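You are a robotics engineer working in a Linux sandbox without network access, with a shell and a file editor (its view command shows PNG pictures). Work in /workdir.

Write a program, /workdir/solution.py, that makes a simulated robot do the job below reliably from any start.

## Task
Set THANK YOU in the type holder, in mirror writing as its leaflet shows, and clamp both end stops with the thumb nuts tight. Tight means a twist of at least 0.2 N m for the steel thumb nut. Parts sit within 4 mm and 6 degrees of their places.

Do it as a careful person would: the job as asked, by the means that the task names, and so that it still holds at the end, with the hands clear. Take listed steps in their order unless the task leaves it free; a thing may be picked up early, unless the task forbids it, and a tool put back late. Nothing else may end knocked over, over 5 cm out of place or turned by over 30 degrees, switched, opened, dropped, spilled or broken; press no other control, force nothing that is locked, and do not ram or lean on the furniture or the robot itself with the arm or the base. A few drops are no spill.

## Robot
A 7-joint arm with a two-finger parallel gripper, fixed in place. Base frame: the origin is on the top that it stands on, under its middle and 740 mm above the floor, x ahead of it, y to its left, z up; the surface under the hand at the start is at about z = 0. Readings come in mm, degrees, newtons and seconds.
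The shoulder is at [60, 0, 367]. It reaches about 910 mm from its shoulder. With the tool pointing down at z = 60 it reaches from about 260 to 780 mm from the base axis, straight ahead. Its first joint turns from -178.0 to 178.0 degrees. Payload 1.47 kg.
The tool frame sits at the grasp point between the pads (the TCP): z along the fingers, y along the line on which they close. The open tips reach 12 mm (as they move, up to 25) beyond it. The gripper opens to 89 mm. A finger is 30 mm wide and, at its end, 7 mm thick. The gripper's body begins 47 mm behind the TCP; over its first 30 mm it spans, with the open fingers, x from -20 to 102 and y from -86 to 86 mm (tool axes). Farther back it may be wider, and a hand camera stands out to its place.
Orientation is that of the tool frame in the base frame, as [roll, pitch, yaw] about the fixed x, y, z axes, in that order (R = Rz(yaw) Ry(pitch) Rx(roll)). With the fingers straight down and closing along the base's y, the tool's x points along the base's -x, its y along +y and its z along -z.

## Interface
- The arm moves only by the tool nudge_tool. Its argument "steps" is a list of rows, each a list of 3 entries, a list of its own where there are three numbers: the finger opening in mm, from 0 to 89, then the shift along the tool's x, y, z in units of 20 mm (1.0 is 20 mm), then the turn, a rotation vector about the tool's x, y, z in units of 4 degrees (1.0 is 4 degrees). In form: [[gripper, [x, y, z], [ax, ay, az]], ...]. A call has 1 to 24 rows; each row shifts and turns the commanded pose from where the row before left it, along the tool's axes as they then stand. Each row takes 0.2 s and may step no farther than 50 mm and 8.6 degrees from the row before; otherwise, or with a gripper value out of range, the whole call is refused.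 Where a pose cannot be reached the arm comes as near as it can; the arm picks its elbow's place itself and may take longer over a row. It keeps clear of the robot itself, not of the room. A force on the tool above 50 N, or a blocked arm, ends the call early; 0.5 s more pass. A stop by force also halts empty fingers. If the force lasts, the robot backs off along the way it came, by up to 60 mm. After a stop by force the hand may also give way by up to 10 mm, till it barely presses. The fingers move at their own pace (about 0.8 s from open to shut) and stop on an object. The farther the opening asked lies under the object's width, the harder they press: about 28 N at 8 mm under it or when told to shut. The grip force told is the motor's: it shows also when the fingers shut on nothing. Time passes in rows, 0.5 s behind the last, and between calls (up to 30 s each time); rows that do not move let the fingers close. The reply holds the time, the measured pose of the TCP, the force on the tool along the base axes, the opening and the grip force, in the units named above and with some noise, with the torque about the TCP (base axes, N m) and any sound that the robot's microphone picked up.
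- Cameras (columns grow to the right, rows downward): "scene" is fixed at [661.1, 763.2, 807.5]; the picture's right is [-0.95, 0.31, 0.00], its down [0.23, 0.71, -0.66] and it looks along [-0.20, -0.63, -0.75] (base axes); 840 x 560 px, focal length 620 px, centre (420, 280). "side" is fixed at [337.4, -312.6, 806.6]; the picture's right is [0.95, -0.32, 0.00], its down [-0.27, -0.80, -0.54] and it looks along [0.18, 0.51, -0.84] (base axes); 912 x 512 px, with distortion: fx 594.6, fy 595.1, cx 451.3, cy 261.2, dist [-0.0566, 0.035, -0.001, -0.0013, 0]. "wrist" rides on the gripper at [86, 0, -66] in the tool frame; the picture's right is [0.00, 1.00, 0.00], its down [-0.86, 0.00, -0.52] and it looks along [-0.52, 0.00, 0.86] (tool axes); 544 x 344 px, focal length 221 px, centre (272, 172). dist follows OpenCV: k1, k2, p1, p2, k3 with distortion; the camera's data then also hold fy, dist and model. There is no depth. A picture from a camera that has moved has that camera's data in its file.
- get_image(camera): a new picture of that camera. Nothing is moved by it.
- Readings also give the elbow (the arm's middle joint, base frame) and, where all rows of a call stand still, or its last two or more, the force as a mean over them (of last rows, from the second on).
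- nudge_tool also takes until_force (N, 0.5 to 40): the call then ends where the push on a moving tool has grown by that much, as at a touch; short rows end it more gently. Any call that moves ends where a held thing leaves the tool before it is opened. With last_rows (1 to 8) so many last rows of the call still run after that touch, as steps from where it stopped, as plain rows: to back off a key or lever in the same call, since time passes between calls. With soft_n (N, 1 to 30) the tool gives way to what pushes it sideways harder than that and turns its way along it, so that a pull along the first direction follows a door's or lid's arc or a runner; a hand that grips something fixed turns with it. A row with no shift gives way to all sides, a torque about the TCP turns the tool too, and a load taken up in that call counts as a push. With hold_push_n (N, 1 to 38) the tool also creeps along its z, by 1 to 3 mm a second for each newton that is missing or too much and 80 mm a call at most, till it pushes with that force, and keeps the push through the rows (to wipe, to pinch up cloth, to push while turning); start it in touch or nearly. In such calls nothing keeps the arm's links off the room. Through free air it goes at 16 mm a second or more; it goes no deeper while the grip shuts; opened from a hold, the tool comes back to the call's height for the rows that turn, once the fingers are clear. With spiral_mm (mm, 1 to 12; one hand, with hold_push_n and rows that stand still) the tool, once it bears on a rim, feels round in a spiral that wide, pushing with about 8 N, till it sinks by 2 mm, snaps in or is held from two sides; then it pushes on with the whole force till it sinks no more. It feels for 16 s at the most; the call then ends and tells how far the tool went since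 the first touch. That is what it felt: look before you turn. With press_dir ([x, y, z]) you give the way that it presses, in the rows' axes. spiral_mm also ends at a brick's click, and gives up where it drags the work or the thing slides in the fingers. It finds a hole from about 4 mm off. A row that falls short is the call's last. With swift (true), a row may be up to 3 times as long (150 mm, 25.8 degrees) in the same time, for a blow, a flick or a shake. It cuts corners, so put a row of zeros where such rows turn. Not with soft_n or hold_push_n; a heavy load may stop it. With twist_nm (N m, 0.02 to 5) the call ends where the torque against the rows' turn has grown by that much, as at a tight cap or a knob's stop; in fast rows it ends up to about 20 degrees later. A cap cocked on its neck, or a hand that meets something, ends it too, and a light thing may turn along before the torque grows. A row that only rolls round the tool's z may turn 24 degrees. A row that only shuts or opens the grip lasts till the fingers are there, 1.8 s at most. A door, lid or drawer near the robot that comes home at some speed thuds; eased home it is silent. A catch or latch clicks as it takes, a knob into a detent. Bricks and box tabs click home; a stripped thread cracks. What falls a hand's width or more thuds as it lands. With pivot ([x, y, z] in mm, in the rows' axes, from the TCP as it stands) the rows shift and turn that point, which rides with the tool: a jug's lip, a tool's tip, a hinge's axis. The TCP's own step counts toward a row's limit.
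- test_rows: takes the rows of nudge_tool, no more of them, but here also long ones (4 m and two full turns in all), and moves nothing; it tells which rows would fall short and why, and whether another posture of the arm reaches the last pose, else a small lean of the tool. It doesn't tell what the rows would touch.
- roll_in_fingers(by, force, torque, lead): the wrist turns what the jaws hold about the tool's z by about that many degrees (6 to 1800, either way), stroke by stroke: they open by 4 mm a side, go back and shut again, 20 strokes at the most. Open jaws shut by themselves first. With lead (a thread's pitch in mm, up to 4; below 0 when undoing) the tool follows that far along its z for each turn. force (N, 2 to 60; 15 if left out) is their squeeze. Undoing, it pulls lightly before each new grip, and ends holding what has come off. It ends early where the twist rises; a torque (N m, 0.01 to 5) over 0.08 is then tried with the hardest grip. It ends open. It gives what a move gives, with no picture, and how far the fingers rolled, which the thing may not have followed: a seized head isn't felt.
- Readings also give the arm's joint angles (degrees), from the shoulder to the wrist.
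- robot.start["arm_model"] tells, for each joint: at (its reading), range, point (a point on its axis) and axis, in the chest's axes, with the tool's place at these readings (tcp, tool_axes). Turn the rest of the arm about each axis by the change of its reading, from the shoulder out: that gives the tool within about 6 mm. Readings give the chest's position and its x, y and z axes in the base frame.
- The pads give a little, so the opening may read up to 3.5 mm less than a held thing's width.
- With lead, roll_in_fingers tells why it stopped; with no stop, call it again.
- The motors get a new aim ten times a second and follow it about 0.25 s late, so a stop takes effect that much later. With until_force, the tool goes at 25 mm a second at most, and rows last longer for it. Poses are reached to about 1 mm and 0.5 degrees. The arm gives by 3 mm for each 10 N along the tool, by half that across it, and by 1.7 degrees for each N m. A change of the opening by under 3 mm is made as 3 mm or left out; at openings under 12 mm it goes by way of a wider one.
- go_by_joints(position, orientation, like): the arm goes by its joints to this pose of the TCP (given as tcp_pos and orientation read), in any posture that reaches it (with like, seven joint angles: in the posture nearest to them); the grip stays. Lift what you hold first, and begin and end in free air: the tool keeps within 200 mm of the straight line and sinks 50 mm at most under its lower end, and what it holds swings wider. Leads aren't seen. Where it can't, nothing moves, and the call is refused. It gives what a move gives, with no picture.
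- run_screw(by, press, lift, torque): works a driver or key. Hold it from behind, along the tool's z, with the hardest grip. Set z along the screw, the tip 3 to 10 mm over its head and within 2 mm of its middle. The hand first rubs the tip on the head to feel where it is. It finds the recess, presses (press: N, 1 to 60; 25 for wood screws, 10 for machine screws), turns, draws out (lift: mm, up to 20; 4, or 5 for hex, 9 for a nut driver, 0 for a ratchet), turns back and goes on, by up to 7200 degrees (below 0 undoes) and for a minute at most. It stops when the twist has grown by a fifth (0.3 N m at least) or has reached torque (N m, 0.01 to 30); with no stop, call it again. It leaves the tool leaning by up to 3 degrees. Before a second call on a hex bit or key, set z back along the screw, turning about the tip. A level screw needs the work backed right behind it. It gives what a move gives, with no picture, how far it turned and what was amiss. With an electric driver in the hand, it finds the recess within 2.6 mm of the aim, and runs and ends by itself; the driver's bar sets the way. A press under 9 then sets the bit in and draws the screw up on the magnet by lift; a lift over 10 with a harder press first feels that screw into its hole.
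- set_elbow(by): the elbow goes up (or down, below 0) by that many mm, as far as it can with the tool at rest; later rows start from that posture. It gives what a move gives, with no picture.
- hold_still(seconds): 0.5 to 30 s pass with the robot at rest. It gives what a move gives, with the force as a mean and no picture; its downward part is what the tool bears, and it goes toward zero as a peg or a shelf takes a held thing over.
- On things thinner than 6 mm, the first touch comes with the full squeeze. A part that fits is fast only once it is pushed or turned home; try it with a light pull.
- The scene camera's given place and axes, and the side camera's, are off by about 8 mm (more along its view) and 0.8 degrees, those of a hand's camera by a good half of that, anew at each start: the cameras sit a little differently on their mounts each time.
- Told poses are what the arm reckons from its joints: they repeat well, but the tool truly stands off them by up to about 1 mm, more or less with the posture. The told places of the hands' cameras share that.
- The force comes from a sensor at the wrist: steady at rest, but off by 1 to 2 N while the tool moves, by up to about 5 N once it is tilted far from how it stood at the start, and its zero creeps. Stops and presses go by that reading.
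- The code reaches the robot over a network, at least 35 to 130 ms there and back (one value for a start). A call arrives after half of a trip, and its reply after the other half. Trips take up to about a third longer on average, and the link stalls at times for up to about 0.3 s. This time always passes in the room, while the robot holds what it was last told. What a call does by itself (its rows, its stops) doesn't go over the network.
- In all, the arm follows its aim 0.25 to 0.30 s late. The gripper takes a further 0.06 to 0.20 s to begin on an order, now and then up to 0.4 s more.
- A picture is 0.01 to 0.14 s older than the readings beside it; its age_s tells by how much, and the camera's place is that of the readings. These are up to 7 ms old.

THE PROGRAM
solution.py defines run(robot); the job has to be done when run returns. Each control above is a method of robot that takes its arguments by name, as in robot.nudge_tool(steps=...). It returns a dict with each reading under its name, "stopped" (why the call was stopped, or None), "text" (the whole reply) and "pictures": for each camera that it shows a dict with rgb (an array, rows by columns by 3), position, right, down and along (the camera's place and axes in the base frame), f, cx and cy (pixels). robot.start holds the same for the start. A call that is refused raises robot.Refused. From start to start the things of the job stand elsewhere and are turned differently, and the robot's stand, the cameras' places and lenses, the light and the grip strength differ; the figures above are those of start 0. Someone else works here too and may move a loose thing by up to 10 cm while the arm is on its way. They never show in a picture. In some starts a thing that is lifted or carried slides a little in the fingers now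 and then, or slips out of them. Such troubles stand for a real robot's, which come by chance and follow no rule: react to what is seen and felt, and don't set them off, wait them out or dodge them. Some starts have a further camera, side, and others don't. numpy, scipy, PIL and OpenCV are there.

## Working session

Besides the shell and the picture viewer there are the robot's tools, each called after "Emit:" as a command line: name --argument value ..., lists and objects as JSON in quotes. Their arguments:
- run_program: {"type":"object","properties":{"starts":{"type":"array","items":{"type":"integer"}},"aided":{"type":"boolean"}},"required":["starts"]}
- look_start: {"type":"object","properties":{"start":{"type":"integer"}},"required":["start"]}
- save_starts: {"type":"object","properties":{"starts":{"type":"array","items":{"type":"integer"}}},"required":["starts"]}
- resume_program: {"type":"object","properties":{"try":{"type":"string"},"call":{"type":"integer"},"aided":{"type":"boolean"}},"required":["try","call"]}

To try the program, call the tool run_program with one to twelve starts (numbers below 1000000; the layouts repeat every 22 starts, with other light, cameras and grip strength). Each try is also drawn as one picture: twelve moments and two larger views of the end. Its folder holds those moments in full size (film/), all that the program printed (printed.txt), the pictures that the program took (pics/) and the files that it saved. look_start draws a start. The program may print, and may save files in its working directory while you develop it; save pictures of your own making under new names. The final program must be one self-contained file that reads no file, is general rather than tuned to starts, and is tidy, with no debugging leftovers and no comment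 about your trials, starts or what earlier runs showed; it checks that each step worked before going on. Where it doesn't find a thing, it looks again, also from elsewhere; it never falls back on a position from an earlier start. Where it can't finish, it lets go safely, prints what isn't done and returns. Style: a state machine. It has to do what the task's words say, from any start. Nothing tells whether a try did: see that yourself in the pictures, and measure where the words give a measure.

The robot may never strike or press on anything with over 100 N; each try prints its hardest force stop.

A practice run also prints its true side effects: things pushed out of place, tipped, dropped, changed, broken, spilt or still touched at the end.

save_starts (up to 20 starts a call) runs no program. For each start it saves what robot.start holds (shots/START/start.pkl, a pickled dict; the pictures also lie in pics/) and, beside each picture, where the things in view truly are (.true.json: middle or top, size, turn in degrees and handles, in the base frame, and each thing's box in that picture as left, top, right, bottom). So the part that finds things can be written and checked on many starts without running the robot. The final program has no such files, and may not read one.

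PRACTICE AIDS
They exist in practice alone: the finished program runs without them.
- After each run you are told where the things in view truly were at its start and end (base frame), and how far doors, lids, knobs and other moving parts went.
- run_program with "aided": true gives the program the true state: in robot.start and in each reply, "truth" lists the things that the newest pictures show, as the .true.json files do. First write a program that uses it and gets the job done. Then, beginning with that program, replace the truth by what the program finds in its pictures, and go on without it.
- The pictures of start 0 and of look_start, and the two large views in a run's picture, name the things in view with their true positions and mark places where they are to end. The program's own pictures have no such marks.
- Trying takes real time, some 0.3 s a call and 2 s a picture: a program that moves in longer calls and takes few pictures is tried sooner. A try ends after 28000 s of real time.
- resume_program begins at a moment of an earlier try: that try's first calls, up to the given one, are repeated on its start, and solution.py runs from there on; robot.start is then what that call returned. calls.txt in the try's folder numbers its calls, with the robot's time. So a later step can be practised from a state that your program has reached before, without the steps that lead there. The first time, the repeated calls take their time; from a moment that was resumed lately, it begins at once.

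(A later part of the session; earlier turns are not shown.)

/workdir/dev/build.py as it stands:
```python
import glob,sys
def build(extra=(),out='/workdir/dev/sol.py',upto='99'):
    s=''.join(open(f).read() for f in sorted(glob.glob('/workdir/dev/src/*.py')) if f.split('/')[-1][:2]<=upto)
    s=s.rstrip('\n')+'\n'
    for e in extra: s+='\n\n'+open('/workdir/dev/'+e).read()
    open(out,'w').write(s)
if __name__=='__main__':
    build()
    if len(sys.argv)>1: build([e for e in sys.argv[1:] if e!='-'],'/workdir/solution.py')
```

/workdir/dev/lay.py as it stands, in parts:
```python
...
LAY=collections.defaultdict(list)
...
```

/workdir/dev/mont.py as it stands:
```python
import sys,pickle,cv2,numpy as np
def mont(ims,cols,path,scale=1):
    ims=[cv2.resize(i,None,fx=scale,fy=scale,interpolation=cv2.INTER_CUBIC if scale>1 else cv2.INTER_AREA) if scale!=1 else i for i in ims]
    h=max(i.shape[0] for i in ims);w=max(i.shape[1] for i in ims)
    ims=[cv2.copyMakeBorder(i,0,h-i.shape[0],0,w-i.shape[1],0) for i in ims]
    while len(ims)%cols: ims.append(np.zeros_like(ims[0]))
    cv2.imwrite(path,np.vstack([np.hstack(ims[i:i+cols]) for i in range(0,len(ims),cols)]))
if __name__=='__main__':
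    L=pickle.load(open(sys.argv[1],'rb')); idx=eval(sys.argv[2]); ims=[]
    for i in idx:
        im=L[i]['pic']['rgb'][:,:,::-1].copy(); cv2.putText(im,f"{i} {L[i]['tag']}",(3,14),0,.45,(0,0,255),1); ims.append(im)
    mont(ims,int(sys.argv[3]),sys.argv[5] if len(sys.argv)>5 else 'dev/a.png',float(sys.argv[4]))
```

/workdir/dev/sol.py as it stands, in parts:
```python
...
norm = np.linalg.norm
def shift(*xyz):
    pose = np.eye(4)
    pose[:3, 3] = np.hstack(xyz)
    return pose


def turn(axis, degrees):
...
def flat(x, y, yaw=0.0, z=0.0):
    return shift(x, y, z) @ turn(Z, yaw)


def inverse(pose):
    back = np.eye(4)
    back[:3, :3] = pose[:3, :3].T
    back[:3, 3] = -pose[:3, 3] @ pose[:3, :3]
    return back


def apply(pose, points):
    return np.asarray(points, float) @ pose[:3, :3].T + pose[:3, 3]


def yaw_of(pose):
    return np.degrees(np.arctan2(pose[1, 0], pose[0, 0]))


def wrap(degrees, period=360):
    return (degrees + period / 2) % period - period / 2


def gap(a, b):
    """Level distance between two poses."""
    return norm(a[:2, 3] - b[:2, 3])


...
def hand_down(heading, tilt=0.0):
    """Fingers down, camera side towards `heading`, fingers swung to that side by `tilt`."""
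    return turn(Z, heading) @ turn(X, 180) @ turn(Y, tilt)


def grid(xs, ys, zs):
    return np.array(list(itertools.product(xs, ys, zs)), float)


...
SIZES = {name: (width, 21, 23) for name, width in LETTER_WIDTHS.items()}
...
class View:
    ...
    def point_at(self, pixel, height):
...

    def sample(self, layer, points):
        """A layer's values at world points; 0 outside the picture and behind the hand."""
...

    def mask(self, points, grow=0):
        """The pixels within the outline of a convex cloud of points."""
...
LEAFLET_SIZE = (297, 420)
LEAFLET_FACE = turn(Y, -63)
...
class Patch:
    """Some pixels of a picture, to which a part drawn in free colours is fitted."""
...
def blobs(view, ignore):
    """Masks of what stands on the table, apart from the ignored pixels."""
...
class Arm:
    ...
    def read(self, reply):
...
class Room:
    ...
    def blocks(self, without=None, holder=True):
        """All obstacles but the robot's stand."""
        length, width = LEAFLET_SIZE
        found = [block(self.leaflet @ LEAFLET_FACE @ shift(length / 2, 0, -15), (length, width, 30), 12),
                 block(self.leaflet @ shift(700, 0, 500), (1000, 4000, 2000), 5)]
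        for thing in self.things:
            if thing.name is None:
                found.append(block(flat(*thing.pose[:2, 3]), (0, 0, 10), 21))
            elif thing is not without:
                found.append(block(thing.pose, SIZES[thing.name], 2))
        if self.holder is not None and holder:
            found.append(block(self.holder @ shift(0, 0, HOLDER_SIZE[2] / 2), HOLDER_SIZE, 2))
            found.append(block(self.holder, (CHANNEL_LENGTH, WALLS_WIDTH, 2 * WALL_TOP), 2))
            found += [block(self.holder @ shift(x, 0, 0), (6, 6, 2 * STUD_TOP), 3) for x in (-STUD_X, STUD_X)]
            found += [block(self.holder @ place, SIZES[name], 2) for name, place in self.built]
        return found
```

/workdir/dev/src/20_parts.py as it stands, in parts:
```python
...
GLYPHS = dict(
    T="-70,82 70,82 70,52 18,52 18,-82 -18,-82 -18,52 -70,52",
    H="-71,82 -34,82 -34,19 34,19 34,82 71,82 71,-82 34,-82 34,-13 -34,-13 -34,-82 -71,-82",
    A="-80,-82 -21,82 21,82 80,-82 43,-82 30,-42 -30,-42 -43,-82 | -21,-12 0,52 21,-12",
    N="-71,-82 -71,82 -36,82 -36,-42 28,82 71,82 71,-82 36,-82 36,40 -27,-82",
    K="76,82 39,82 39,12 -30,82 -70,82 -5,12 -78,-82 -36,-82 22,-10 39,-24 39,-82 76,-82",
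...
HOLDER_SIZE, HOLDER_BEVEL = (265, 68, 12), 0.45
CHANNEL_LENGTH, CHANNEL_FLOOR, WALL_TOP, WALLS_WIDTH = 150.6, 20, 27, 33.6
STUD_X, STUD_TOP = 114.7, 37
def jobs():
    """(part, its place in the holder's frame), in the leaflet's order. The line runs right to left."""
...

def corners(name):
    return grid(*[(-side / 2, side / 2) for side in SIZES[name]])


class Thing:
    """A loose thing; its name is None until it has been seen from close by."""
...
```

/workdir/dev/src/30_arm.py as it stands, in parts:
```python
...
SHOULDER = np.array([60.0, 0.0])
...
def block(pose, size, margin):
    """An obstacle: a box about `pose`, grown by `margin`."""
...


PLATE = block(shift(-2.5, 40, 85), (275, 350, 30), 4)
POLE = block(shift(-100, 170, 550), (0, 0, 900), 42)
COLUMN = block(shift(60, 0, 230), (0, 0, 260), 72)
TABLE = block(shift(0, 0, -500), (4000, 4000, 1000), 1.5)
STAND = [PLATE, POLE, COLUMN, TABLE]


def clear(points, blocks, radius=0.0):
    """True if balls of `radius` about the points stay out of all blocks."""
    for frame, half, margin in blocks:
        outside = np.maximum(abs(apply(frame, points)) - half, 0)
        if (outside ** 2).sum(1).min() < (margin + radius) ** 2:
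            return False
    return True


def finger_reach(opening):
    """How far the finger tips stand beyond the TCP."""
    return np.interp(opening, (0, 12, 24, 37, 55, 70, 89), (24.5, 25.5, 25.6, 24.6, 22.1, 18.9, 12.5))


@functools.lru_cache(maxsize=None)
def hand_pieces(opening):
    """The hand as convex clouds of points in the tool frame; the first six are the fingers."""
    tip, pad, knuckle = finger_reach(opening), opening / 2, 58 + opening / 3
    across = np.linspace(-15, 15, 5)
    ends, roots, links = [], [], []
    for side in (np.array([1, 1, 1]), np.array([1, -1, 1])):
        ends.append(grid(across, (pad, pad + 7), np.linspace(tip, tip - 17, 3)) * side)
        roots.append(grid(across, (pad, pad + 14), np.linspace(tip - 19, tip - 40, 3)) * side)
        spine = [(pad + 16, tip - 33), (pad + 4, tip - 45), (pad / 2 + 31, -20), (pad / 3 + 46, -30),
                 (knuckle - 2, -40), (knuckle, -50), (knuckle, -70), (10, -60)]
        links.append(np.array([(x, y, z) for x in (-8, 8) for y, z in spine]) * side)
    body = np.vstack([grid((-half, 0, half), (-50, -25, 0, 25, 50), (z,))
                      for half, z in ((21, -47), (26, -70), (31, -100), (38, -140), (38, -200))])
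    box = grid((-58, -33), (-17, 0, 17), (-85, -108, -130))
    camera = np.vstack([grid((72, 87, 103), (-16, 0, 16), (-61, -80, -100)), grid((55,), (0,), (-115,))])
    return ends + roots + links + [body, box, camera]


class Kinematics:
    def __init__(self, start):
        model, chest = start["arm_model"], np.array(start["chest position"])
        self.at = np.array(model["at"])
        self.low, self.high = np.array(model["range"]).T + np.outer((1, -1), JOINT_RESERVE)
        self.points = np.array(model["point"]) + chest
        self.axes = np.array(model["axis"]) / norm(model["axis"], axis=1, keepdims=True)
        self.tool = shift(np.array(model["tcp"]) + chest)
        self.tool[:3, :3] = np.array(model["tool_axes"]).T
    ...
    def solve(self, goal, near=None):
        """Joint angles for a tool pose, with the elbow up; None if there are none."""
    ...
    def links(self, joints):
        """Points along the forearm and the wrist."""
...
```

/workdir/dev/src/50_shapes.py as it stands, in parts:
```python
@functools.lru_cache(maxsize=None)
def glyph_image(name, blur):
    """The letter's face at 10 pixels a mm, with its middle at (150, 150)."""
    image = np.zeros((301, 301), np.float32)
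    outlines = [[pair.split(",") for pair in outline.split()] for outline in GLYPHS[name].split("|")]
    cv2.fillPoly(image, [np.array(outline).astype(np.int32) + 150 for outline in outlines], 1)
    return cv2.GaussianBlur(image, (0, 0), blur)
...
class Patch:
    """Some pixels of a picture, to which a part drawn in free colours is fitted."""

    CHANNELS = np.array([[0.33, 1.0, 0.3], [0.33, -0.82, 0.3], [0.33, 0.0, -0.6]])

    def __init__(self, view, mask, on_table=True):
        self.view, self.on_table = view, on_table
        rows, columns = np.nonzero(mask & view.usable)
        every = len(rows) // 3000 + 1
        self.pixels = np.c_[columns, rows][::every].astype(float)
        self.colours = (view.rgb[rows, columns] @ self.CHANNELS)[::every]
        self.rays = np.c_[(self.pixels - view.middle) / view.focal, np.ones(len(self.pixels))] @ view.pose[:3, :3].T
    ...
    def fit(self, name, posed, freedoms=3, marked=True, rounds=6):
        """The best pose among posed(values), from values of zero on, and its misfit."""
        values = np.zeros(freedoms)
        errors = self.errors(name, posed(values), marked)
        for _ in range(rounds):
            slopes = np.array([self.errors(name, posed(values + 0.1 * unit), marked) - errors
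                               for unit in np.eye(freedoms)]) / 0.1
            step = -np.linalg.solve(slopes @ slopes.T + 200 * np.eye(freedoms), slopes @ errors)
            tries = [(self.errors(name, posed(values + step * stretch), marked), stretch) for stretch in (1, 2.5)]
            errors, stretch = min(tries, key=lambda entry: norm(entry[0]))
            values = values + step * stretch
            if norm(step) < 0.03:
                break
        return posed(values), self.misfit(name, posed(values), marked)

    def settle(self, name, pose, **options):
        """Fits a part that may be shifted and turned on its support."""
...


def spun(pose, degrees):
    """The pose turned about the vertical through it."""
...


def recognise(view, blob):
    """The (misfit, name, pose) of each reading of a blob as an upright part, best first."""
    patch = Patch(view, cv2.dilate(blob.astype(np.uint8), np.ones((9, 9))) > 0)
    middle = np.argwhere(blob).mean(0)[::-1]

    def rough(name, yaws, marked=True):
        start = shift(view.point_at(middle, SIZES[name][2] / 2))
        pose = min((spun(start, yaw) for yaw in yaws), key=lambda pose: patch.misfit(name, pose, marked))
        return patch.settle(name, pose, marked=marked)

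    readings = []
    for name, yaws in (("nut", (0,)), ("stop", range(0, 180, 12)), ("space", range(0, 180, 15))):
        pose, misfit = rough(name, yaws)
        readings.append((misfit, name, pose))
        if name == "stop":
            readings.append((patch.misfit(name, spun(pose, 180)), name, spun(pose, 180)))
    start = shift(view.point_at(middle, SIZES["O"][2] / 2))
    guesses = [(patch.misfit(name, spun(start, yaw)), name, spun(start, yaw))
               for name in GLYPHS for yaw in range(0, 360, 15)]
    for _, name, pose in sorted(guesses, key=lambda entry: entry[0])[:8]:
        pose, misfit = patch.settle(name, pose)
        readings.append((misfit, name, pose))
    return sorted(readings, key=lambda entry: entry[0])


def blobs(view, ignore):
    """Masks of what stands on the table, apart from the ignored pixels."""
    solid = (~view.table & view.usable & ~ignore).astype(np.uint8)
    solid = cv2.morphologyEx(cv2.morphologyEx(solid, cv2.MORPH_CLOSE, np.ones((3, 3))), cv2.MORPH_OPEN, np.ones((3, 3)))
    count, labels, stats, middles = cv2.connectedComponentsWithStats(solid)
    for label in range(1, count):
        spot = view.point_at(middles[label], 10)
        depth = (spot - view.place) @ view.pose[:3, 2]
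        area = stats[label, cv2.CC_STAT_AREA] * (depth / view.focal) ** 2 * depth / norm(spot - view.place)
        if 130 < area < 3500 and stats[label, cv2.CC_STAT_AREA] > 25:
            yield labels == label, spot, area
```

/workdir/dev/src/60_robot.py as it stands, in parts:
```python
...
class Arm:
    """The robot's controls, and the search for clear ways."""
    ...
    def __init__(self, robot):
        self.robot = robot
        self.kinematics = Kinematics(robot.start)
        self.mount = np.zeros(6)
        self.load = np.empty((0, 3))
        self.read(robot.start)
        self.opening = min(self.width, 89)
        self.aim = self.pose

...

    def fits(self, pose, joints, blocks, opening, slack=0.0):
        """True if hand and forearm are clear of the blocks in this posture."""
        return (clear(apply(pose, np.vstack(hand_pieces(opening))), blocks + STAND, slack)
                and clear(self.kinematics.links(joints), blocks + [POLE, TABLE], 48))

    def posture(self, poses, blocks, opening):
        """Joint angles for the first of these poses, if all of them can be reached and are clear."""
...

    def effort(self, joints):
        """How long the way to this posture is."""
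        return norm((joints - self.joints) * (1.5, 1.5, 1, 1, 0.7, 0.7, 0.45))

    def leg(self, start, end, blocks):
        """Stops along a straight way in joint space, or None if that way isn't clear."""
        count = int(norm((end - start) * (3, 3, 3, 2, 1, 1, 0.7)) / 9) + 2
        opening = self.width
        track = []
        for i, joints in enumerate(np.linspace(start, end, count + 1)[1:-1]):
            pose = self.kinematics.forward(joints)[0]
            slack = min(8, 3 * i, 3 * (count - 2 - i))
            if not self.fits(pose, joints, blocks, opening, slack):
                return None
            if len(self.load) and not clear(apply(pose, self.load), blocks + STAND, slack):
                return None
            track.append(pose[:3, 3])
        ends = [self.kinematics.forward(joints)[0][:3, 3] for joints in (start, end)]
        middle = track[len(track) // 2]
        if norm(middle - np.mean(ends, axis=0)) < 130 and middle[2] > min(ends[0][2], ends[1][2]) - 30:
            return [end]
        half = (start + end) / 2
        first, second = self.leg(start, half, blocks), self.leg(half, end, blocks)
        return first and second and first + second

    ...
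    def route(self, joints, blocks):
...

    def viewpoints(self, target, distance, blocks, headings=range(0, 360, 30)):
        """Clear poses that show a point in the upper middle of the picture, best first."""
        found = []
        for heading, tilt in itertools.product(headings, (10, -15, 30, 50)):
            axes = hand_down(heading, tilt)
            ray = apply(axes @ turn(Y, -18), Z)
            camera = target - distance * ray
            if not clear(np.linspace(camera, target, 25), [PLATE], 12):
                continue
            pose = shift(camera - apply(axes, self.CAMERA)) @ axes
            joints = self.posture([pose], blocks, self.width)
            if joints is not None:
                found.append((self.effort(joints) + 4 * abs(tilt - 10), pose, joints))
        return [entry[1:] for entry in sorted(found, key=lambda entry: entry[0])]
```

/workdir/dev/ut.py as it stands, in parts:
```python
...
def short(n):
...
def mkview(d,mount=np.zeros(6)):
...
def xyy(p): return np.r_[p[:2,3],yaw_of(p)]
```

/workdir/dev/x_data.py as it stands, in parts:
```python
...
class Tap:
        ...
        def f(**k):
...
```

```bash
cd /workdir; python3 - <<'E'
p='dev/src/50_shapes.py'; s=open(p).read()
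s=s.replace('''    def rough(name, yaws, marked=True):
        start = shift(view.point_at(middle, SIZES[name][2] / 2))
        pose = min((spun(start, yaw) for yaw in yaws), key=lambda pose: patch.misfit(name, pose, marked))
        return patch.settle(name, pose, marked=marked)

    readings = []
    for name, yaws in (("nut", (0,)), ("stop", range(0, 180, 12)), ("space", range(0, 180, 15))):
        pose, misfit = rough(name, yaws)
''','''    readings = []
    for name, yaws in (("nut", (0,)), ("stop", range(0, 180, 12)), ("space", range(0, 180, 15))):
        height = SIZES[name][2]
        guesses = [flat(*view.point_at(middle, height * share)[:2], yaw, height / 2)
                   for share in (0.5, 0.75, 1) for yaw in yaws]
        pose, misfit = patch.settle(name, min(guesses, key=lambda pose: patch.misfit(name, pose)))
''')
s=s.replace('''            readings.append((patch.misfit(name, spun(pose, 180)), name, spun(pose, 180)))
''','''            pose, misfit = patch.settle(name, spun(pose, 180))
            readings.append((misfit, name, pose))
''')
open(p,'w').write(s)
E
python3 dev/build.py; for s in 0 8 15; do python3 dev/t9.py $s > /tmp/o$s.txt & done; wait; for s in 0 8 15; do grep -c OK /tmp/o$s.txt; grep -E "BAD|nut nut|stop stop|space space" /tmp/o$s.txt; done | cut -c1-110; cat /tmp/o*.txt | awk '$3!="nut" && $3!="stop" && $3!="space" && $5>0.3' 
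```

```text
49
16 space space OK  0.18 [(0.32, 'T'), (0.32, 'T')] [  0.7   0.5 179.6] 176 8 420 0.3
18 space space OK  0.18 [(0.38, 'T'), (0.38, 'T')] [ -0.1   0.  179.7] 121 8 406 0.4
18 nut nut OK  0.2 [(0.82, 'space'), (0.85, 'stop')] [  0.8   0.3 -17. ] 167 42 392 0.7
20 space space OK  0.22 [(0.46, 'E'), (0.47, 'T')] [  0.7  -0.3 179.5] 160 38 476 0.9
22 nut nut OK  0.45 [(0.78, 'space'), (0.82, 'U')] [  0.3   0.  -17. ] 250 44 374 0.7
26 nut nut OK  0.27 [(0.66, 'Y'), (0.66, 'Y')] [ -0.2   0.  -17. ] 118 8 530 1.1
28 stop stop OK  0.28 [(0.41, 'stop'), (0.81, 'space')] [ 0.8  0.9 -0. ] 188 22 1146 0.8
28 stop stop OK  0.43 [(0.5, 'stop'), (0.78, 'space')] [ 1.2 -0.1 -0.9] 174 8 1087 0.7
28 space space OK  0.25 [(0.41, 'A'), (0.41, 'A')] [  0.3  -0.1 179. ] 242 43 543 0.6
30 nut nut OK  0.33 [(0.8, 'space'), (0.82, 'U')] [  0.8   0.5 -17. ] 158 39 410 0.4
30 stop stop OK  0.34 [(0.42, 'stop'), (0.8, 'space')] [ 0.6 -0.2 -0.5] 119 8 1121 0.5
32 stop stop OK  0.26 [(0.32, 'stop'), (0.84, 'space')] [-0.3 -0.3 -0.1] 134 24 1135 0.6
34 stop stop OK  0.27 [(0.4, 'stop'), (0.88, 'T')] [ 0.8 -0.4 -0.3] 192 25 1034 0.9
34 stop stop OK  0.46 [(0.53, 'stop'), (0.75, 'nut')] [0.1 0.4 0.2] 174 8 1102 1.0
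34 nut nut OK  0.21 [(0.68, 'space'), (0.8, 'stop')] [   0.5    0.7 -177. ] 237 42 394 0.7
34 nut nut OK  0.34 [(0.71, 'O'), (0.71, 'O')] [  0.7   0.6 -17. ] 244 43 394 0.7
36 stop stop OK  0.37 [(0.45, 'stop'), (0.86, 'space')] [0.1 0.7 0.2] 119 8 1134 0.9
44 nut nut OK  0.13 [(0.69, 'O'), (0.69, 'O')] [   0.     0.8 -177. ] 118 8 550 0.8
46 nut nut OK  0.42 [(0.81, 'stop'), (0.83, 'K')] [  0.4   0.4 -17. ] 245 43 387 0.3
50 nut nut OK  0.33 [(0.74, 'space'), (0.76, 'O')] [  -0.2    1.5 -177. ] 169 42 412 0.4
54 stop stop OK  0.25 [(0.27, 'stop'), (0.78, 'N')] [-0.3  0.4 -0.4] 254 44 895 0.4
54 nut nut OK  0.55 [(0.74, 'H'), (0.74, 'H')] [  -1.     0.6 -177. ] 259 45 387 0.2
44
16 space space OK  0.2 [(0.35, 'T'), (0.35, 'T')] [ 0.6  0.  -0. ] 174 7 422 0.3
18 nut nut OK  0.23 [(0.71, 'U'), (0.72, 'E')] [  -0.2    0.1 -160. ] 139 30 452 1.0
18 space space OK  0.24 [(0.42, 'T'), (0.42, 'T')] [ 0.  -0.1 -0.4] 119 6 408 0.7
20 nut nut OK  0.27 [(0.69, 'Y'), (0.69, 'Y')] [   0.   -0. -160.] 117 6 521 1.0
20 space space OK  0.18 [(0.38, 'T'), (0.38, 'T')] [ 0.4 -0.1  0. ] 134 28 456 0.9
22 space space OK  0.2 [(0.33, 'T'), (0.33, 'T')] [ 0.8 -0.3 -0.1] 188 21 464 0.3
22 stop stop OK  0.24 [(0.32, 'stop'), (0.82, 'space')] [ 0.4 -0.1 -0.1] 189 21 1130 0.4
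22 nut nut OK  0.15 [(0.63, 'space'), (0.66, 'T')] [   0.3    0.  -160. ] 201 28 491 0.5
24 space space OK  0.21 [(0.4, 'T'), (0.4, 'T')] [ 0.4  0.2 -0.2] 148 33 510 0.9
26 stop stop OK  0.36 [(0.37, 'stop'), (0.66, 'V')] [ 0.8 -0.2 -0.1] 117 7 1132 1.0
28 stop stop OK  0.28 [(0.35, 'stop'), (0.87, 'T')] [-0.4 -0.1  0.1] 192 23 1035 0.9
32 stop stop OK  0.44 [(0.58, 'stop'), (0.7, 'space')] [-0.   0.2  0.3] 118 6 1206 0.3
34 nut nut OK  0.22 [(0.71, 'space'), (0.74, 'E')] [-0.6  0.1 73. ] 228 38 413 0.5
36 stop stop OK  0.23 [(0.29, 'stop'), (0.79, 'H')] [-0.5 -0.2  0.6] 187 19 1231 0.7
40 nut nut OK  0.22 [(0.63, 'O'), (0.63, 'O')] [-0.5  1.  73. ] 116 6 540 0.3
42 nut nut OK  0.32 [(0.73, 'H'), (0.73, 'H')] [-0.7  0.4 73. ] 188 21 477 0.7
42 stop stop OK  0.34 [(0.38, 'stop'), (0.82, 'H')] [-0.5 -0.2 -0.2] 230 39 922 0.5
46 nut nut OK  0.35 [(0.72, 'U'), (0.72, 'H')] [-0.7  0.9 73. ] 145 32 443 0.4
48 nut nut OK  0.24 [(0.69, 'U'), (0.69, 'U')] [-0.1  0.6 73. ] 203 29 464 0.4
53
12 space space OK  0.17 [(0.34, 'T'), (0.35, 'T')] [ 0.3  0.3 -0. ] 157 6 427 0.7
14 space space OK  0.26 [(0.3, 'T'), (0.3, 'E')] [-0.2 -0.4 -0.3] 102 5 450 0.6
20 stop stop OK  0.21 [(0.29, 'stop'), (0.88, 'T')] [ 0.7 -0.7 -0.4] 123 29 1194 1.1
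22 stop stop OK  0.38 [(0.43, 'stop'), (0.72, 'nut')] [ 0.2 -0.6 -1.2] 155 5 1073 0.3
24 stop stop OK  0.25 [(0.3, 'stop'), (0.51, 'space')] [0.4 0.1 0.1] 100 3 1144 0.4
28 nut nut OK  0.28 [(0.59, 'O'), (0.59, 'O')] [ -0.2  -0.7 161. ] 154 5 568 0.3
28 nut nut OK  0.16 [(0.58, 'N'), (0.58, 'N')] [ 0.6 -0.6 90. ] 172 25 555 0.4
30 nut nut OK  0.31 [(0.71, 'Y'), (0.72, 'Y')] [  0.1  -0.3 161. ] 99 4 527 0.5
32 nut nut OK  0.23 [(0.7, 'H'), (0.71, 'N')] [  0.2  -0.3 161. ] 120 32 449 0.8
32 nut nut OK  0.44 [(0.83, 'Y'), (0.83, 'Y')] [ 0.6 -0.2 90. ] 99 5 527 0.7
36 nut nut OK  0.24 [(0.63, 'H'), (0.63, 'U')] [ 0.9 -0.3 90. ] 122 29 458 0.4
44 nut nut OK  0.22 [(0.86, 'space'), (0.86, 'T')] [ 0.6 -0.1 90. ] 157 46 379 0.5
52 stop stop OK  0.37 [(0.42, 'stop'), (0.6, 'nut')] [ 1.1 -0.3  0.9] 155 6 1124 0.4
54 stop stop OK  0.63 [(0.65, 'stop'), (0.74, 'U')] [1.2 0.1 3.2] 100 5 1218 0.4
54 ? stop BAD 0.62 [(0.62, 'U'), (0.62, 'N')]  153 47 168 0.3
14 R R OK  0.32 [(0.66, 'H'), (0.66, 'U')] [-0.1 -0.2 -0.3] 122 8 434 0.6
20 N N OK  0.31 [(0.31, 'N'), (0.31, 'N')] [-0.2  0.4  0.4] 123 8 422 0.6
16 R R OK  0.39 [(0.62, 'H'), (0.64, 'H')] [-0.4 -1.1  0.1] 104 5 468 0.6
20 N N OK  0.33 [(0.33, 'N'), (0.53, 'H')] [-0.2 -1.2 -0.4] 105 5 462 0.4
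50 E E OK  0.31 [(0.47, 'E'), (0.48, 'E')] [ 2.4 -0.6  0.4] 167 49 687 0.5
14 R R OK  0.32 [(0.6, 'H'), (0.62, 'H')] [-0.  -0.3  0.4] 121 29 652 0.4
38 T T OK  0.34 [(0.65, 'Y'), (0.67, 'T')] [-0.1 -0.5 -0.5] 182 46 596 0.4
42 K K OK  0.31 [(0.63, 'R'), (0.64, 'N')] [-0.7  0.6  0.5] 220 36 630 0.5
```

```bash
cd /workdir; cat > dev/t10.py <<'E'
from ut import *
import sol
M=pickle.load(open('dev/M.pkl','rb')); C=[]
for s in (0,8,15):
  L=pickle.load(open(f'runs/013_start{s}/log.pkl','rb'))
  for i,d in enumerate(L):
    if not d['tag'][-3:] in('125','180') or d['tag'].startswith('hol'): continue
    v=mkview(d,M[s])
    for b,spot,area in blobs(v,np.zeros_like(v.usable)):
        dist=norm(spot-v.place); ob=np.degrees(np.arccos(v.place[2]/norm(spot*(1,1,0)-v.place)))
        if dist>220 or ob>42: continue
        cut=(cv2.dilate(b.astype(np.uint8),np.ones((5,5)))>0); cut=(cut&~v.usable).any() or cut[[0,-1]].any() or cut[:,[0,-1]].any()
        tt=min(d['truth'],key=lambda t:norm(np.array(t['centre'][:2])-spot[:2]),default=None)
        if cut or tt is None or norm(np.array(tt['centre'][:2])-spot[:2])>12: continue
        n=short(tt['name']); C.append((s,n,tuple(tt['centre']),flat(*tt['centre'][:2],tt['yaw'],SIZES[n][2]/2),v,np.packbits(b)))
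    v.grey=v.black=v.brass=v.table=None; v.rgb=v.rgb.astype(np.float16)
def ev(tag,f,CH):
    R={}
    for s,n,k,P,v,b in C:
        b=np.unpackbits(b).reshape(v.usable.shape); m=cv2.dilate(b,np.ones((9,9)))>0
        p=Patch(v,m); rows,cols=p.pixels.astype(int).T[::-1]; p.colours=f(v.rgb[rows,cols].astype(float))@CH
        q,e=p.settle(n,P); alt=p.settle(n,spun(P,180))[1]/e if n in('stop','H') else p.settle('T',P)[1]/e if n=='space' else 0
        R.setdefault('let' if len(n)==1 and n!='H' else n,[]).append((s,k,e,alt,np.r_[(q-P)[:2,3],wrap(yaw_of(q)-yaw_of(P))]))
    print(tag)
    for n,r in R.items():
        dev=np.array([x[4]-np.median([y[4] for y in r if y[:2]==x[:2]],0) for x in r]); e=np.array([x[2] for x in r]); a=np.array([x[3] for x in r])
        print('  ',n,len(r),'misfit',np.percentile(e,[50,90,100]),'alt',np.percentile(a,[0,10,50]),'rms',dev.std(0),'max',abs(dev).max(0))
ch=lambda l:np.array([[l,1.0,.3],[l,-1,.3],[l,0,-.6]])
if sys.argv[1]=='a':
  ev('lin',lambda x:x,Patch.CHANNELS)
  ev('lin .12',lambda x:x,np.array([[.12,1.0,.3],[.12,-.82,.3],[.12,0,-.6]]))
  ev('sqrt .2',lambda x:20*np.sqrt(x),ch(.2))
else:
  ev('sqrt .1',lambda x:20*np.sqrt(x),ch(.1))
  ev('log .15',lambda x:120*np.log(x+15),ch(.15))
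  ev('log .07',lambda x:120*np.log(x+15),ch(.07))
E
python3 dev/t10.py a > /tmp/a.txt & python3 dev/t10.py b > /tmp/b.txt; wait; cat /tmp/a.txt /tmp/b.txt
```

```text
lin
   let 149 misfit [0.23 0.3  0.8 ] alt [0. 0. 0.] rms [0.41 0.45 0.22] max [1.61 1.66 0.75]
   space 15 misfit [0.2  0.23 0.26] alt [1.07 1.62 1.76] rms [0.33 0.3  0.13] max [0.87 0.59 0.27]
   nut 40 misfit [0.23 0.34 0.78] alt [0. 0. 0.] rms [0.52 0.5  0.  ] max [2.38 2.52 0.  ]
   H 13 misfit [0.23 0.29 0.3 ] alt [1.04 1.07 1.17] rms [0.37 0.33 0.1 ] max [0.8  1.1  0.25]
   stop 31 misfit [0.36 0.47 0.68] alt [1.03 1.05 1.2 ] rms [0.38 0.33 0.56] max [1.13 1.38 2.06]
lin .12
   let 149 misfit [0.19 0.24 0.76] alt [0. 0. 0.] rms [0.41 0.45 0.19] max [1.52 1.65 0.81]
   space 15 misfit [0.13 0.15 0.17] alt [1.35 2.37 2.6 ] rms [0.33 0.27 0.12] max [0.92 0.56 0.28]
   nut 40 misfit [0.22 0.3  0.66] alt [0. 0. 0.] rms [0.54 0.51 0.  ] max [2.62 2.53 0.  ]
   H 13 misfit [0.18 0.22 0.23] alt [1.07 1.09 1.18] rms [0.37 0.32 0.12] max [0.8  1.08 0.26]
   stop 31 misfit [0.36 0.46 0.63] alt [1.05 1.09 1.18] rms [0.36 0.33 0.31] max [1.08 1.39 1.18]
sqrt .2
   let 149 misfit [0.28 0.35 0.8 ] alt [0. 0. 0.] rms [0.4  0.43 0.29] max [1.59 1.67 1.3 ]
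   space 15 misfit [0.18 0.21 0.24] alt [1.45 1.81 1.96] rms [0.34 0.25 0.19] max [0.92 0.44 0.41]
   nut 40 misfit [0.25 0.35 0.71] alt [0. 0. 0.] rms [0.59 0.6  0.  ] max [3.04 3.28 0.  ]
   H 13 misfit [0.29 0.34 0.35] alt [1.   1.02 1.12] rms [0.37 0.33 0.12] max [0.8  1.11 0.26]
   stop 31 misfit [0.36 0.49 0.66] alt [1.04 1.08 1.38] rms [0.37 0.33 0.4 ] max [1.03 1.42 1.62]
sqrt .1
   let 149 misfit [0.29 0.35 0.76] alt [0. 0. 0.] rms [0.39 0.42 0.33] max [1.51 1.68 1.66]
   space 15 misfit [0.15 0.17 0.18] alt [1.79 1.87 2.21] rms [0.34 0.22 0.2 ] max [0.96 0.42 0.46]
   nut 40 misfit [0.24 0.33 0.62] alt [0. 0. 0.] rms [0.59 0.56 0.  ] max [3.09 2.98 0.  ]
   H 13 misfit [0.27 0.34 0.34] alt [1.   1.01 1.07] rms [0.37 0.32 0.09] max [0.84 1.08 0.21]
   stop 31 misfit [0.35 0.45 0.57] alt [1.06 1.11 1.25] rms [0.36 0.33 0.23] max [1.01 1.47 0.89]
log .15
   let 149 misfit [0.34 0.41 0.8 ] alt [0. 0. 0.] rms [0.39 0.43 0.35] max [1.55 1.66 1.82]
   space 15 misfit [0.19 0.22 0.23] alt [1.51 1.62 1.92] rms [0.35 0.23 0.25] max [0.95 0.46 0.58]
   nut 40 misfit [0.26 0.36 0.69] alt [0. 0. 0.] rms [0.59 0.6  0.  ] max [3.09 3.25 0.  ]
   H 13 misfit [0.33 0.42 0.43] alt [0.99 1.01 1.07] rms [0.37 0.32 0.11] max [0.83 1.08 0.23]
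   stop 31 misfit [0.36 0.5  0.66] alt [1.06 1.11 1.39] rms [0.37 0.33 0.3 ] max [0.94 1.43 1.24]
log .07
   let 149 misfit [0.36 0.46 0.68] alt [0. 0. 0.] rms [0.37 0.43 0.48] max [1.39 1.67 2.73]
   space 15 misfit [0.17 0.2  0.22] alt [1.41 1.56 2.22] rms [0.35 0.2  0.28] max [0.98 0.38 0.58]
   nut 40 misfit [0.25 0.33 0.58] alt [0. 0. 0.] rms [0.58 0.56 0.  ] max [3.04 2.9  0.  ]
   H 13 misfit [0.36 0.47 0.48] alt [0.99 1.   1.03] rms [0.37 0.32 0.11] max [0.82 0.92 0.21]
   stop 31 misfit [0.38 0.49 0.55] alt [1.1  1.14 1.22] rms [0.34 0.35 0.18] max [0.89 1.51 0.68]
```

```bash
cd /workdir/dev/src; sed -i 's/CHANNELS = np.array(\[\[0.33, 1.0, 0.3\], \[0.33, -0.82, 0.3\], \[0.33, 0.0, -0.6\]\])/CHANNELS = np.array([[0.12, 1.0, 0.3], [0.12, -0.82, 0.3], [0.12, 0.0, -0.6]])/; s/+ 200 \* np.eye(freedoms)/+ 60 * np.eye(freedoms)/' 50_shapes.py
sed -i '/calibrate.last/d' 45_holder.py
python3 - <<'E'
p='30_arm.py'; s=open(p).read()
a=s.index('def clear(points'); b=s.index('def finger_reach')
s=s[:a]+'''MAP_CELL, MAP_CELLS = 10, 240


def map_cells(points):
    return tuple(np.clip(np.rint(points[:, :2] / MAP_CELL).astype(int) + MAP_CELLS // 2, 0, MAP_CELLS - 1).T)


def clear_of(points, blocks, radius=0.0):
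    """True if balls of `radius` about the points stay out of all blocks."""
    for frame, half, margin in blocks:
        outside = np.maximum(abs(apply(frame, points)) - half, 0)
        if (outside ** 2).sum(1).min() < (margin + radius) ** 2:
            return False
    return True


class Obstacles:
    """Blocks, and a map of the heights of whatever else stands about."""

    def __init__(self, blocks, heights):
        self.blocks, self.heights = blocks, heights

    def clear(self, points, radius=0.0, stand=STAND):
        heights = self.heights[map_cells(points)]
        return (not ((heights > 0) & (points[:, 2] - radius < heights)).any()
                and clear_of(points, stand + self.blocks, radius))

    def hand_clear(self, pose, opening, radius=0.0):
        return self.clear(apply(pose, hand_points(round(opening))), radius)

    def arm_clear(self, links):
        return self.clear(links, 48, [POLE, TABLE])


'''+s[b:]
s=s.replace('''@functools.lru_cache(maxsize=None)
def hand_pieces''','def hand_pieces')
s=s.replace('''class Kinematics:''','''@functools.lru_cache(maxsize=None)
def hand_points(opening):
    return np.vstack(hand_pieces(opening))


class Kinematics:''')
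s=s.replace("STAND = [PLATE, POLE, COLUMN, TABLE]\n\n\nMAP_CELL","STAND = [PLATE, POLE, COLUMN, TABLE]\nMAP_CELL")
open(p,'w').write(s)

p='60_robot.py'; s=open(p).read()
a=s.index('    def fits('); b=s.index('    def effort')
s=s[:a]+'''    def posture(self, poses, obstacles, opening):
        """Joint angles for the first of these poses, if all of them can be reached and are clear."""
        if not all(obstacles.hand_clear(pose, opening) for pose in poses):
            return None
        found = [None]
        for pose in poses:
            joints = self.kinematics.solve(pose, found[-1])
            if joints is None or not obstacles.arm_clear(self.kinematics.links(joints)):
                return None
            found.append(joints)
        return found[1] if np.ptp(found[1:], axis=0).max() < 45 else None

'''+s[b:]
s=s.replace('''        opening = self.width
        track''','        track')
s=s.replace('''            if not self.fits(pose, joints, blocks, opening, slack):
                return None
            if len(self.load) and not clear(apply(pose, self.load), blocks + STAND, slack):
''','''            if not (obstacles.hand_clear(pose, self.width, slack) and obstacles.arm_clear(self.kinematics.links(joints))
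                    and (self.load is None or obstacles.clear(apply(pose, self.load), slack))):
''')
s=s.replace("self.load = np.empty((0, 3))","self.load = None")
s=s.replace("slack = min(8, 3 * i, 3 * (count - 2 - i))","slack = min(8, i, count - 2 - i)")
a=s.index('    def viewpoints')
s=s[:a]+'''    def viewpoints(self, target, distance, obstacles, headings=range(0, 360, 30)):
        """Clear poses that show a point in the upper middle of the picture, best first."""
        found = []
        for heading, tilt in itertools.product(headings, (0, 18, -15, -30, 35, 55)):
            axes = hand_down(heading, tilt)
            ray = apply(axes @ turn(Y, -18), Z)
            camera = target - distance * ray
            if not clear_of(np.linspace(camera, target, 25), [PLATE], 16):
                continue
            pose = shift(camera - apply(axes, self.CAMERA)) @ axes
            joints = self.posture([pose], obstacles, self.width) if obstacles.hand_clear(pose, self.width, 8) else None
            if joints is not None:
                found.append((self.effort(joints) + 4 * abs(tilt - 3), pose, joints))
        return [entry[1:] for entry in sorted(found, key=lambda entry: entry[0])]


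'''
s=s.replace('blocks','obstacles')
open(p,'w').write(s)
E
cat > 65_room.py <<'E'
# ---------------------------------------------------------------- what is known of the table

GOOD_FIT = dict.fromkeys(GLYPHS, 0.36) | dict(space=0.25, stop=0.6, nut=0.48)


class Room:
    def __init__(self):
        self.leaflet = None
        self.holder = None
        self.things = []
        self.built = []
        self.heights = np.zeros((MAP_CELLS, MAP_CELLS), np.float32)

    def holder_boxes(self):
        """(pose, size) of the boxes that make up the holder and what is in it."""
        boxes = [(shift(0, 0, HOLDER_SIZE[2] / 2), HOLDER_SIZE),
                 (shift(0, 0, WALL_TOP / 2), (CHANNEL_LENGTH, WALLS_WIDTH, WALL_TOP))]
        boxes += [(shift(x, 0, STUD_TOP / 2), (7, 7, STUD_TOP)) for x in (-STUD_X, STUD_X)]
        boxes += [(place, SIZES[name]) for name, place in self.built]
        return [(self.holder @ pose, size) for pose, size in boxes]

    def obstacles(self, without=None, holder=True):
        length, width = LEAFLET_SIZE
        blocks = [block(self.leaflet @ LEAFLET_FACE @ shift(length / 2, 0, -15), (length, width, 30), 10),
                  block(self.leaflet @ shift(700, 0, 500), (1000, 4000, 2000), 5)]
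        for thing in self.things:
            if thing.name is None:
                blocks.append(block(flat(*thing.pose[:2, 3]), (0, 0, 10), 20))
            elif thing is not without:
                blocks.append(block(thing.pose, SIZES[thing.name], 2))
        if self.holder is not None and holder:
            blocks += [block(pose, size, 2) for pose, size in self.holder_boxes()]
        return Obstacles(blocks, self.heights)

    def map_clutter(self, views):
        """Bounds the height of all large things without a model: there is nothing where bare table shows through."""
        axis = (np.arange(MAP_CELLS) - MAP_CELLS // 2) * MAP_CELL
        cells = grid(axis, axis, (0,))
        heights = np.full(len(cells), 280, np.float32)
        for level in (200, 150, 110, 80, 55, 30, 0):
            heights[sum(view.sample(view.table, cells + level * Z) for view in views) > 0] = level
        known = ((self.holder, (170, 70)), (self.leaflet @ shift(50, 0, 0), (100, 240)), (shift(0, 40, 0), (190, 225)))
        for pose, half in known:
            heights[(abs(apply(inverse(pose), cells)[:, :2]) < half).all(1)] = 0
        self.heights = cv2.morphologyEx(heights.reshape(MAP_CELLS, -1), cv2.MORPH_OPEN, np.ones((7, 7)))

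    def notice(self, view, held=None):
        """Brings the list of loose things up to date with a picture; gives those that it measured."""
        probes = grid((-3, 3), (-3, 3), (0,))
        self.things = [thing for thing in self.things if not view.sample(
            view.table, thing.pose[:3, 3] + np.vstack([probes, probes + 6 * Z])).all()]
        ignore = np.zeros_like(view.usable)
        for pose, size in self.holder_boxes():
            ignore |= view.mask(apply(pose, corners(size)), 3)
        measured = []
        for blob, spot, area in blobs(view, ignore):
            if norm(spot[:2] - SHOULDER) > 900 or self.heights[map_cells(spot[None])] > 0:
                continue
            halo = grown(blob, 2)
            if (halo & ~view.usable).any() or halo[[0, -1]].any() or halo[:, [0, -1]].any():
                continue
            there = [thing for thing in self.things if view.sample(halo, thing.pose[:3, 3])]
            distance = norm(spot - view.place)
            reading = None
            if distance < 250 and view.place[2] > 0.62 * distance:
                reading = self.read(view, blob, ignore, there)
            if reading:
                measured.append(self.enter(*reading, there))
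            elif not there and not (halo & ignore).any() or not there and view.brass[blob].mean() > 0.5:
                self.things.append(Thing(None, shift(spot)))
        return measured

    @staticmethod
    def read(view, blob, ignore, there):
        """The name and pose of the part that a blob shows, if that is plain."""
        patch = Patch(view, grown(blob, 4) & ~ignore)
        for thing in there:
            if thing.name is not None:
                pose, misfit = patch.settle(thing.name, thing.pose)
                if misfit < 0.75 * GOOD_FIT[thing.name] and thing.name not in ("stop", "H"):
                    return thing.name, pose
        readings = recognise(patch)
        misfit, name, pose = readings[0]
        rival = min(entry[0] for entry in readings if entry[1] != name)
        return (name, pose) if misfit < GOOD_FIT[name] and rival > 1.15 * misfit else None

    def enter(self, name, pose, there):
        """Lists a part, in place of what was thought to be there."""
        same = [thing for thing in self.things if thing.name == name and (gap(thing.pose, pose) < 12 or name in GLYPHS)]
        found = same[0] if same else Thing(name, pose)
        found.pose = pose
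        self.things = [thing for thing in self.things if thing not in same and gap(thing.pose, pose) > 13
                       and (thing.name is not None or thing not in there)] + [found]
        return found


E
python3 - <<'E'
p='20_parts.py'; s=open(p).read()
s=s.replace('''def corners(name):
    return grid(*[(-side / 2, side / 2) for side in SIZES[name]])''','''def corners(size):
    return grid(*[(-side / 2, side / 2) for side in size])''')
open(p,'w').write(s)
p='50_shapes.py'; s=open(p).read()
s=s.replace('''def recognise(view, blob):
    """The (misfit, name, pose) of each reading of a blob as an upright part, best first."""
    patch = Patch(view, cv2.dilate(blob.astype(np.uint8), np.ones((9, 9))) > 0)
    middle = np.argwhere(blob).mean(0)[::-1]

''','''def recognise(patch):
    """The (misfit, name, pose) of each reading of a patch as an upright part, best first."""
    view, middle = patch.view, patch.pixels.mean(0)
''')
s=s.replace('''def blobs(view''','''def grown(mask, pixels):
    return cv2.dilate(mask.astype(np.uint8), np.ones((2 * pixels + 1,) * 2)) > 0


def blobs(view''')
open(p,'w').write(s)
E
cat > 70_plans.py <<'E'
# ---------------------------------------------------------------- grasps and places

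APPROACH = 50
TIP = finger_reach(21)


def backed_off(pose, by):
    return pose @ shift(0, 0, -by)


def lifted(pose, by):
    return shift(0, 0, by) @ pose


def approach(pose):
    return [backed_off(pose, by) for by in (APPROACH, 25, 12, 0)]


def setting_grasps(name):
    """Tool poses, in the part's frame, with which it can be set into the holder."""
    width, _, height = SIZES[name]
    if name == "nut":
        return [shift(0, 0, 3 + TIP - height / 2) @ hand_down(heading) for heading in range(0, 360, 30)]
    if name == "stop":
        return [shift(0, 0, 6.5 + TIP - height / 2) @ hand_down(heading) for heading in (0, 180)]
    # The fingers are wider than a type; they stand out only on the side where the line is still open.
    grasps = [shift(width / 2 - 16.5, 0, 10.2 + TIP - height / 2) @ hand_down(heading) for heading in (0, 180)]
    return grasps + [turn(Z, 180) @ grasp for grasp in grasps if name == "space"]


def hover_height(name, place):
    """How far above its place a part is clear of all that is in the holder."""
    return 50 - (place[2, 3] - SIZES[name][2] / 2)


def width_across(name, grasp):
    return SIZES[name][0] if name == "nut" else float(abs(grasp[:3, 1]) @ SIZES[name])


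class Planner:
    def __init__(self, arm, room):
        self.arm, self.room = arm, room

    def seats(self, name, place, grasp, holder=None):
        """(pose of the part, joints above it) for each way to set a part so held into its place."""
        holder = self.room.holder if holder is None else holder
        obstacles = self.room.obstacles(holder=False)
        spins = {"nut": (-yaw_of(grasp), 180 - yaw_of(grasp)), "space": (180 * (grasp[0, 3] > 0),)}.get(name, (0,))
        found = []
        for spin in spins:
            seat = place @ turn(Z, spin)
            tool = holder @ seat @ grasp
            joints = self.arm.posture([lifted(tool, hover_height(name, place)), tool], obstacles, 34)
            sweep = range(0, 360, 15) if name == "nut" else ()
            if joints is not None and all(obstacles.hand_clear(tool @ turn(Z, angle), 39) for angle in sweep):
                found.append((seat, joints))
        return found

    def workable(self, holder):
        """True if every part can be set with the holder standing so."""
        return all(any(self.seats(name, place, grasp, holder) for grasp in setting_grasps(name)[:2])
                   for name, place in list(jobs())[len(self.room.built):])

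    def reach_for(self, thing, grasp, obstacles):
        """The finger opening and the joints with which a grasp can be approached, or None."""
        width = width_across(thing.name, grasp)
        for opening in (width + 16, width + 9):
            joints = self.arm.posture(approach(thing.pose @ grasp), obstacles, opening)
            if joints is not None:
                return opening, joints
        return None

    def direct_grasps(self, thing, place, obstacles):
        """Grasps that take the part straight into the holder, best first."""
        found = []
        for grasp in setting_grasps(thing.name) if thing.pose[2, 2] > 0.95 else ():
            reach = self.reach_for(thing, grasp, obstacles)
            seats = reach and self.seats(thing.name, place, grasp)
            if seats:
                wrists = np.array([reach[1][6], seats[0][1][6]])
                cost = 0.3 * self.arm.effort(reach[1]) + 4 * np.maximum(abs(wrists) - 120, 0).sum() - 5 * reach[0]
                # With the camera on the outer side the holder's end is in the picture.
                cost -= 200 * (thing.name == "stop") * grasp[0, 0]
                found.append((cost, grasp, *reach))
        return [entry[1:] for entry in sorted(found, key=lambda entry: entry[0])]

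    def fetching_grasps(self, thing, obstacles):
        """Any grasps, also with a leaning hand, that can bring the part to a better spot; best first."""
        level = [axis for axis in thing.pose[:3, :3].T if abs(axis[2]) < 0.5][0]
        first = np.degrees(np.arctan2(level[1], level[0]))
        found = []
        for heading in first + np.arange(0, 360, 30 if thing.name == "nut" else 90):
            for tilt in (0, 15, -15, 25, -25, 35, 45, 55):
                low_corner = np.array([-6 * np.sign(tilt), 0, 3.5])
                tip = low_corner + 15 * np.sign(tilt) * np.array([np.cos(np.radians(tilt)), 0, np.sin(np.radians(tilt))])
                tool = flat(*thing.pose[:2, 3], heading) @ shift(tip) @ hand_down(0, tilt) @ shift(0, 0, -TIP)
                grasp = inverse(thing.pose) @ tool
                reach = self.reach_for(thing, grasp, obstacles)
                if reach:
                    stretch = max(40 - reach[1][3], 0)
                    found.append((abs(tilt) + stretch + 0.05 * abs(reach[1][6]) - reach[0] + width_across(thing.name, grasp),
                                  grasp, *reach))
        return [entry[1:] for entry in sorted(found, key=lambda entry: entry[0])]

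    def free_spots(self, near):
        """Points of bare table that are well clear of everything, the nearest first."""
        obstacles = self.room.obstacles()
        spots = grid(np.arange(-200, 750, 25), np.arange(-650, 700, 25), (8,))
        out = norm(spots[:, :2] - SHOULDER, axis=1)
        spots = spots[(out > 260) & (out < 640)]
        around = grid((-45, 0, 45), (-45, 0, 45), (0,))
        for spot in spots[np.argsort(norm(spots[:, :2] - near[:2, 3], axis=1))]:
            if obstacles.clear(spot[None], 45, [PLATE]) and obstacles.clear(spot + around):
                yield spot

    def set_downs(self, name, resting, grasp, place):
        """(pose of the part, joints above it) on the table, from where it can go straight into the holder."""
        obstacles = self.room.obstacles()
        for spot in itertools.islice(self.free_spots(resting), 0, 240, 3):
            for spin in (0, 30, -30, 60, -60, 90, -90, 135, -135, 180):
                pose = spun(resting, spin)
                pose[:2, 3] = spot[:2]
                joints = self.arm.posture([lifted(pose @ grasp, 40), *approach(pose @ grasp)[::-1]], obstacles,
                                          width_across(name, grasp) + 12)
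                if joints is not None and abs(joints[6]) < 150 and self.direct_grasps(Thing(name, pose), place, obstacles):
                    yield pose, joints
                    break

    def pulls(self):
        """Ways to draw the holder by a stud to where it can be worked on: (tool pose, joints, pull), shortest first."""
        holder, obstacles = self.room.holder, self.room.obstacles(holder=False)
        footprint = grid(np.linspace(-1, 1, 23) * HOLDER_SIZE[0] / 2, np.linspace(-1, 1, 6) * HOLDER_SIZE[1] / 2, (9,))
        options = []
        for end, length, angle in itertools.product((0, 180), range(15, 130, 12), range(0, 360, 20)):
            pull = apply(turn(Z, angle), length * X)
            # Drawn by one stud, the holder trails like a cart whose axle lies 175 mm from that stud.
            stages = [holder @ turn(Z, end) @ shift(STUD_X * X + share * pull)
                      @ turn(Z, np.degrees(np.arctan2(share * pull[1], 175 + share * pull[0])))
                      @ shift(-STUD_X * X) @ turn(Z, end) for share in (0.5, 1)]
            change = max(gap(stages[1], holder) / 50, abs(wrap(yaw_of(stages[1]) - yaw_of(holder))) / 30)
            options.append((change, end, apply(turn(Z, yaw_of(holder) + end), pull), stages))
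        for _, end, pull, stages in sorted(options, key=lambda entry: entry[0]):
            if not all(obstacles.clear(apply(stage, footprint), 2) for stage in stages):
                continue
            if not all(self.workable(shift(sway, 0) @ stages[1]) for sway in ((0, 0), (5, 5), (5, -5), (-5, 5), (-5, -5))):
                continue
            stud = apply(holder @ turn(Z, end), (STUD_X, 0, 24))
            for tilt, heading in itertools.product((0, -12, 12), range(0, 360, 30)):
                tool = shift(stud) @ hand_down(heading, tilt) @ shift(0, 0, -TIP)
                joints = self.arm.posture([*approach(tool), shift(pull) @ tool], obstacles, 20)
                if joints is not None and abs(joints[6]) < 140:
                    yield tool, joints, pull
                    break


E
cd /workdir; python3 dev/build.py; cat > dev/t11.py <<'E'
from ut import *
from lay import LAY
LF=pickle.load(open('dev/leaf.pkl','rb'))
class Fake:
    Refused=KeyError
for s in eval(sys.argv[1]):
    t0=time.time()
    f=Fake(); f.start=pickle.load(open(f'shots/{s}/start.pkl','rb')); arm=Arm(f); arm.width=37; room=Room(); room.leaflet=LF[s]
    for t in LAY[s]:
        n=short(t['name'])
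        if n=='holder': room.holder=flat(*t['centre'][:2],t['yaw'])
        elif n: room.things.append(Thing(n,flat(*t['centre'][:2],t['yaw'],SIZES[n][2]/2)))
    pl=Planner(arm,room); out=[]; h0=room.holder
    if not pl.workable(room.holder):
        room.holder=h0@turn(Z,180); out.append(f'FLIP {pl.workable(room.holder)}'); room.holder=h0
        p=next(pl.pulls(),None); out.append(f'PULL {None if p is None else (p[0][:3,3].round(),p[2].round())}')
        if p is not None:
            end=0 if norm(apply(h0,STUD_X*X)[:2]-p[0][:2,3])<60 else 180; pull=apply(turn(Z,-yaw_of(h0)-end),p[2])
            room.holder=h0@turn(Z,end)@shift(STUD_X*X+pull)@turn(Z,np.degrees(np.arctan2(pull[1],175+pull[0])))@shift(-STUD_X*X)@turn(Z,end); out.append(str(xyy(inverse(h0)@room.holder).round()))
    for name,place in jobs():
        th=[t for t in room.things if t.name==name][0]; ob=room.obstacles(without=th)
        if not arm.viewpoints(th.pose[:3,3],170,room.obstacles()): out.append(name+':noview')
        g=pl.direct_grasps(th,place,ob)
        if not g:
            g=pl.fetching_grasps(th,ob)
            if not g: out.append(f'{name}:NONE{th.pose[:2,3]}'); room.things.remove(th); continue
            tool=th.pose@g[0][0]; room.things.remove(th); sd=next(pl.set_downs(name,th.pose,g[0][0],place),None); room.things.append(th)
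            out.append(f'{name}:t{np.degrees(np.arcsin(tool[2,0])):.0f}'+('' if sd else ' NOSPOT'))
        r=arm.route(g[0][2],room.obstacles())
        if r is None: out.append(name+':NOROUTE')
        arm.joints=g[0][2]; room.things.remove(th)
        se=[x for gg in setting_grasps(name)[:2] for x in pl.seats(name,place,gg)]
        if se:
            r=arm.route(se[0][1],room.obstacles())
            if r is None: out.append(name+':NOROUTE2')
            arm.joints=se[0][1]
        room.built.append((name,place))
    print(s,' '.join(out),round(time.time()-t0),flush=True)
E
python3 dev/t11.py "range(0,22,2)" > /tmp/a.txt 2>&1 & python3 dev/t11.py "range(1,22,2)" > /tmp/b.txt 2>&1; wait; cat /tmp/a.txt /tmp/b.txt
```

```text
0 K:t35 O:t-15 3
2 H:t-25 A:t25 3
4  3
6 K:t15 space:t-25 3
8 N:t-25 K:t25 U:t25 3
10  3
12  2
14 H:t-15 3
16 N:t-15 K:t15 Y:t15 3
18 O:t-15 stop:NONE[155. 109.] 3
20 H:t-25 Y:t0 stop:t-15 3
1 T:t35 stop:t15 stop:NONE[165. 150.] nut:t25 4
3 FLIP False PULL (array([190., 235.,  50.]), array([27., -5.,  0.])) [ 6. 10.  8.] H:t-15 Y:t15 stop:t-15 nut:t25 5
5 FLIP False PULL (array([272., -28.,  49.]), array([14., -6.,  0.])) [-7.  4.  4.] H:t-15 space:t-15 Y:NONE[191.  34.] 4
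7 Y:t15 3
9 K:t0 3
11 FLIP False PULL (array([270.,  -3.,  49.]), array([26., -7.,  0.])) [-12.   7.   8.] H:NONE[160. -47.] space:t-15 5
13 N:t0 O:t-15 nut:t15 3
15 O:t-25 3
17 A:t15 N:t-15 U:t35 3
19 H:NONE[159. -47.] A:t15 O:t-15 3
21 FLIP False PULL None T:t0 NOSPOT H:t0 NOSPOT A:t0 NOSPOT N:t0 NOSPOT K:t0 NOSPOT space:t0 NOSPOT stop:t0 NOSPOT nut:t0 NOSPOT 119
```

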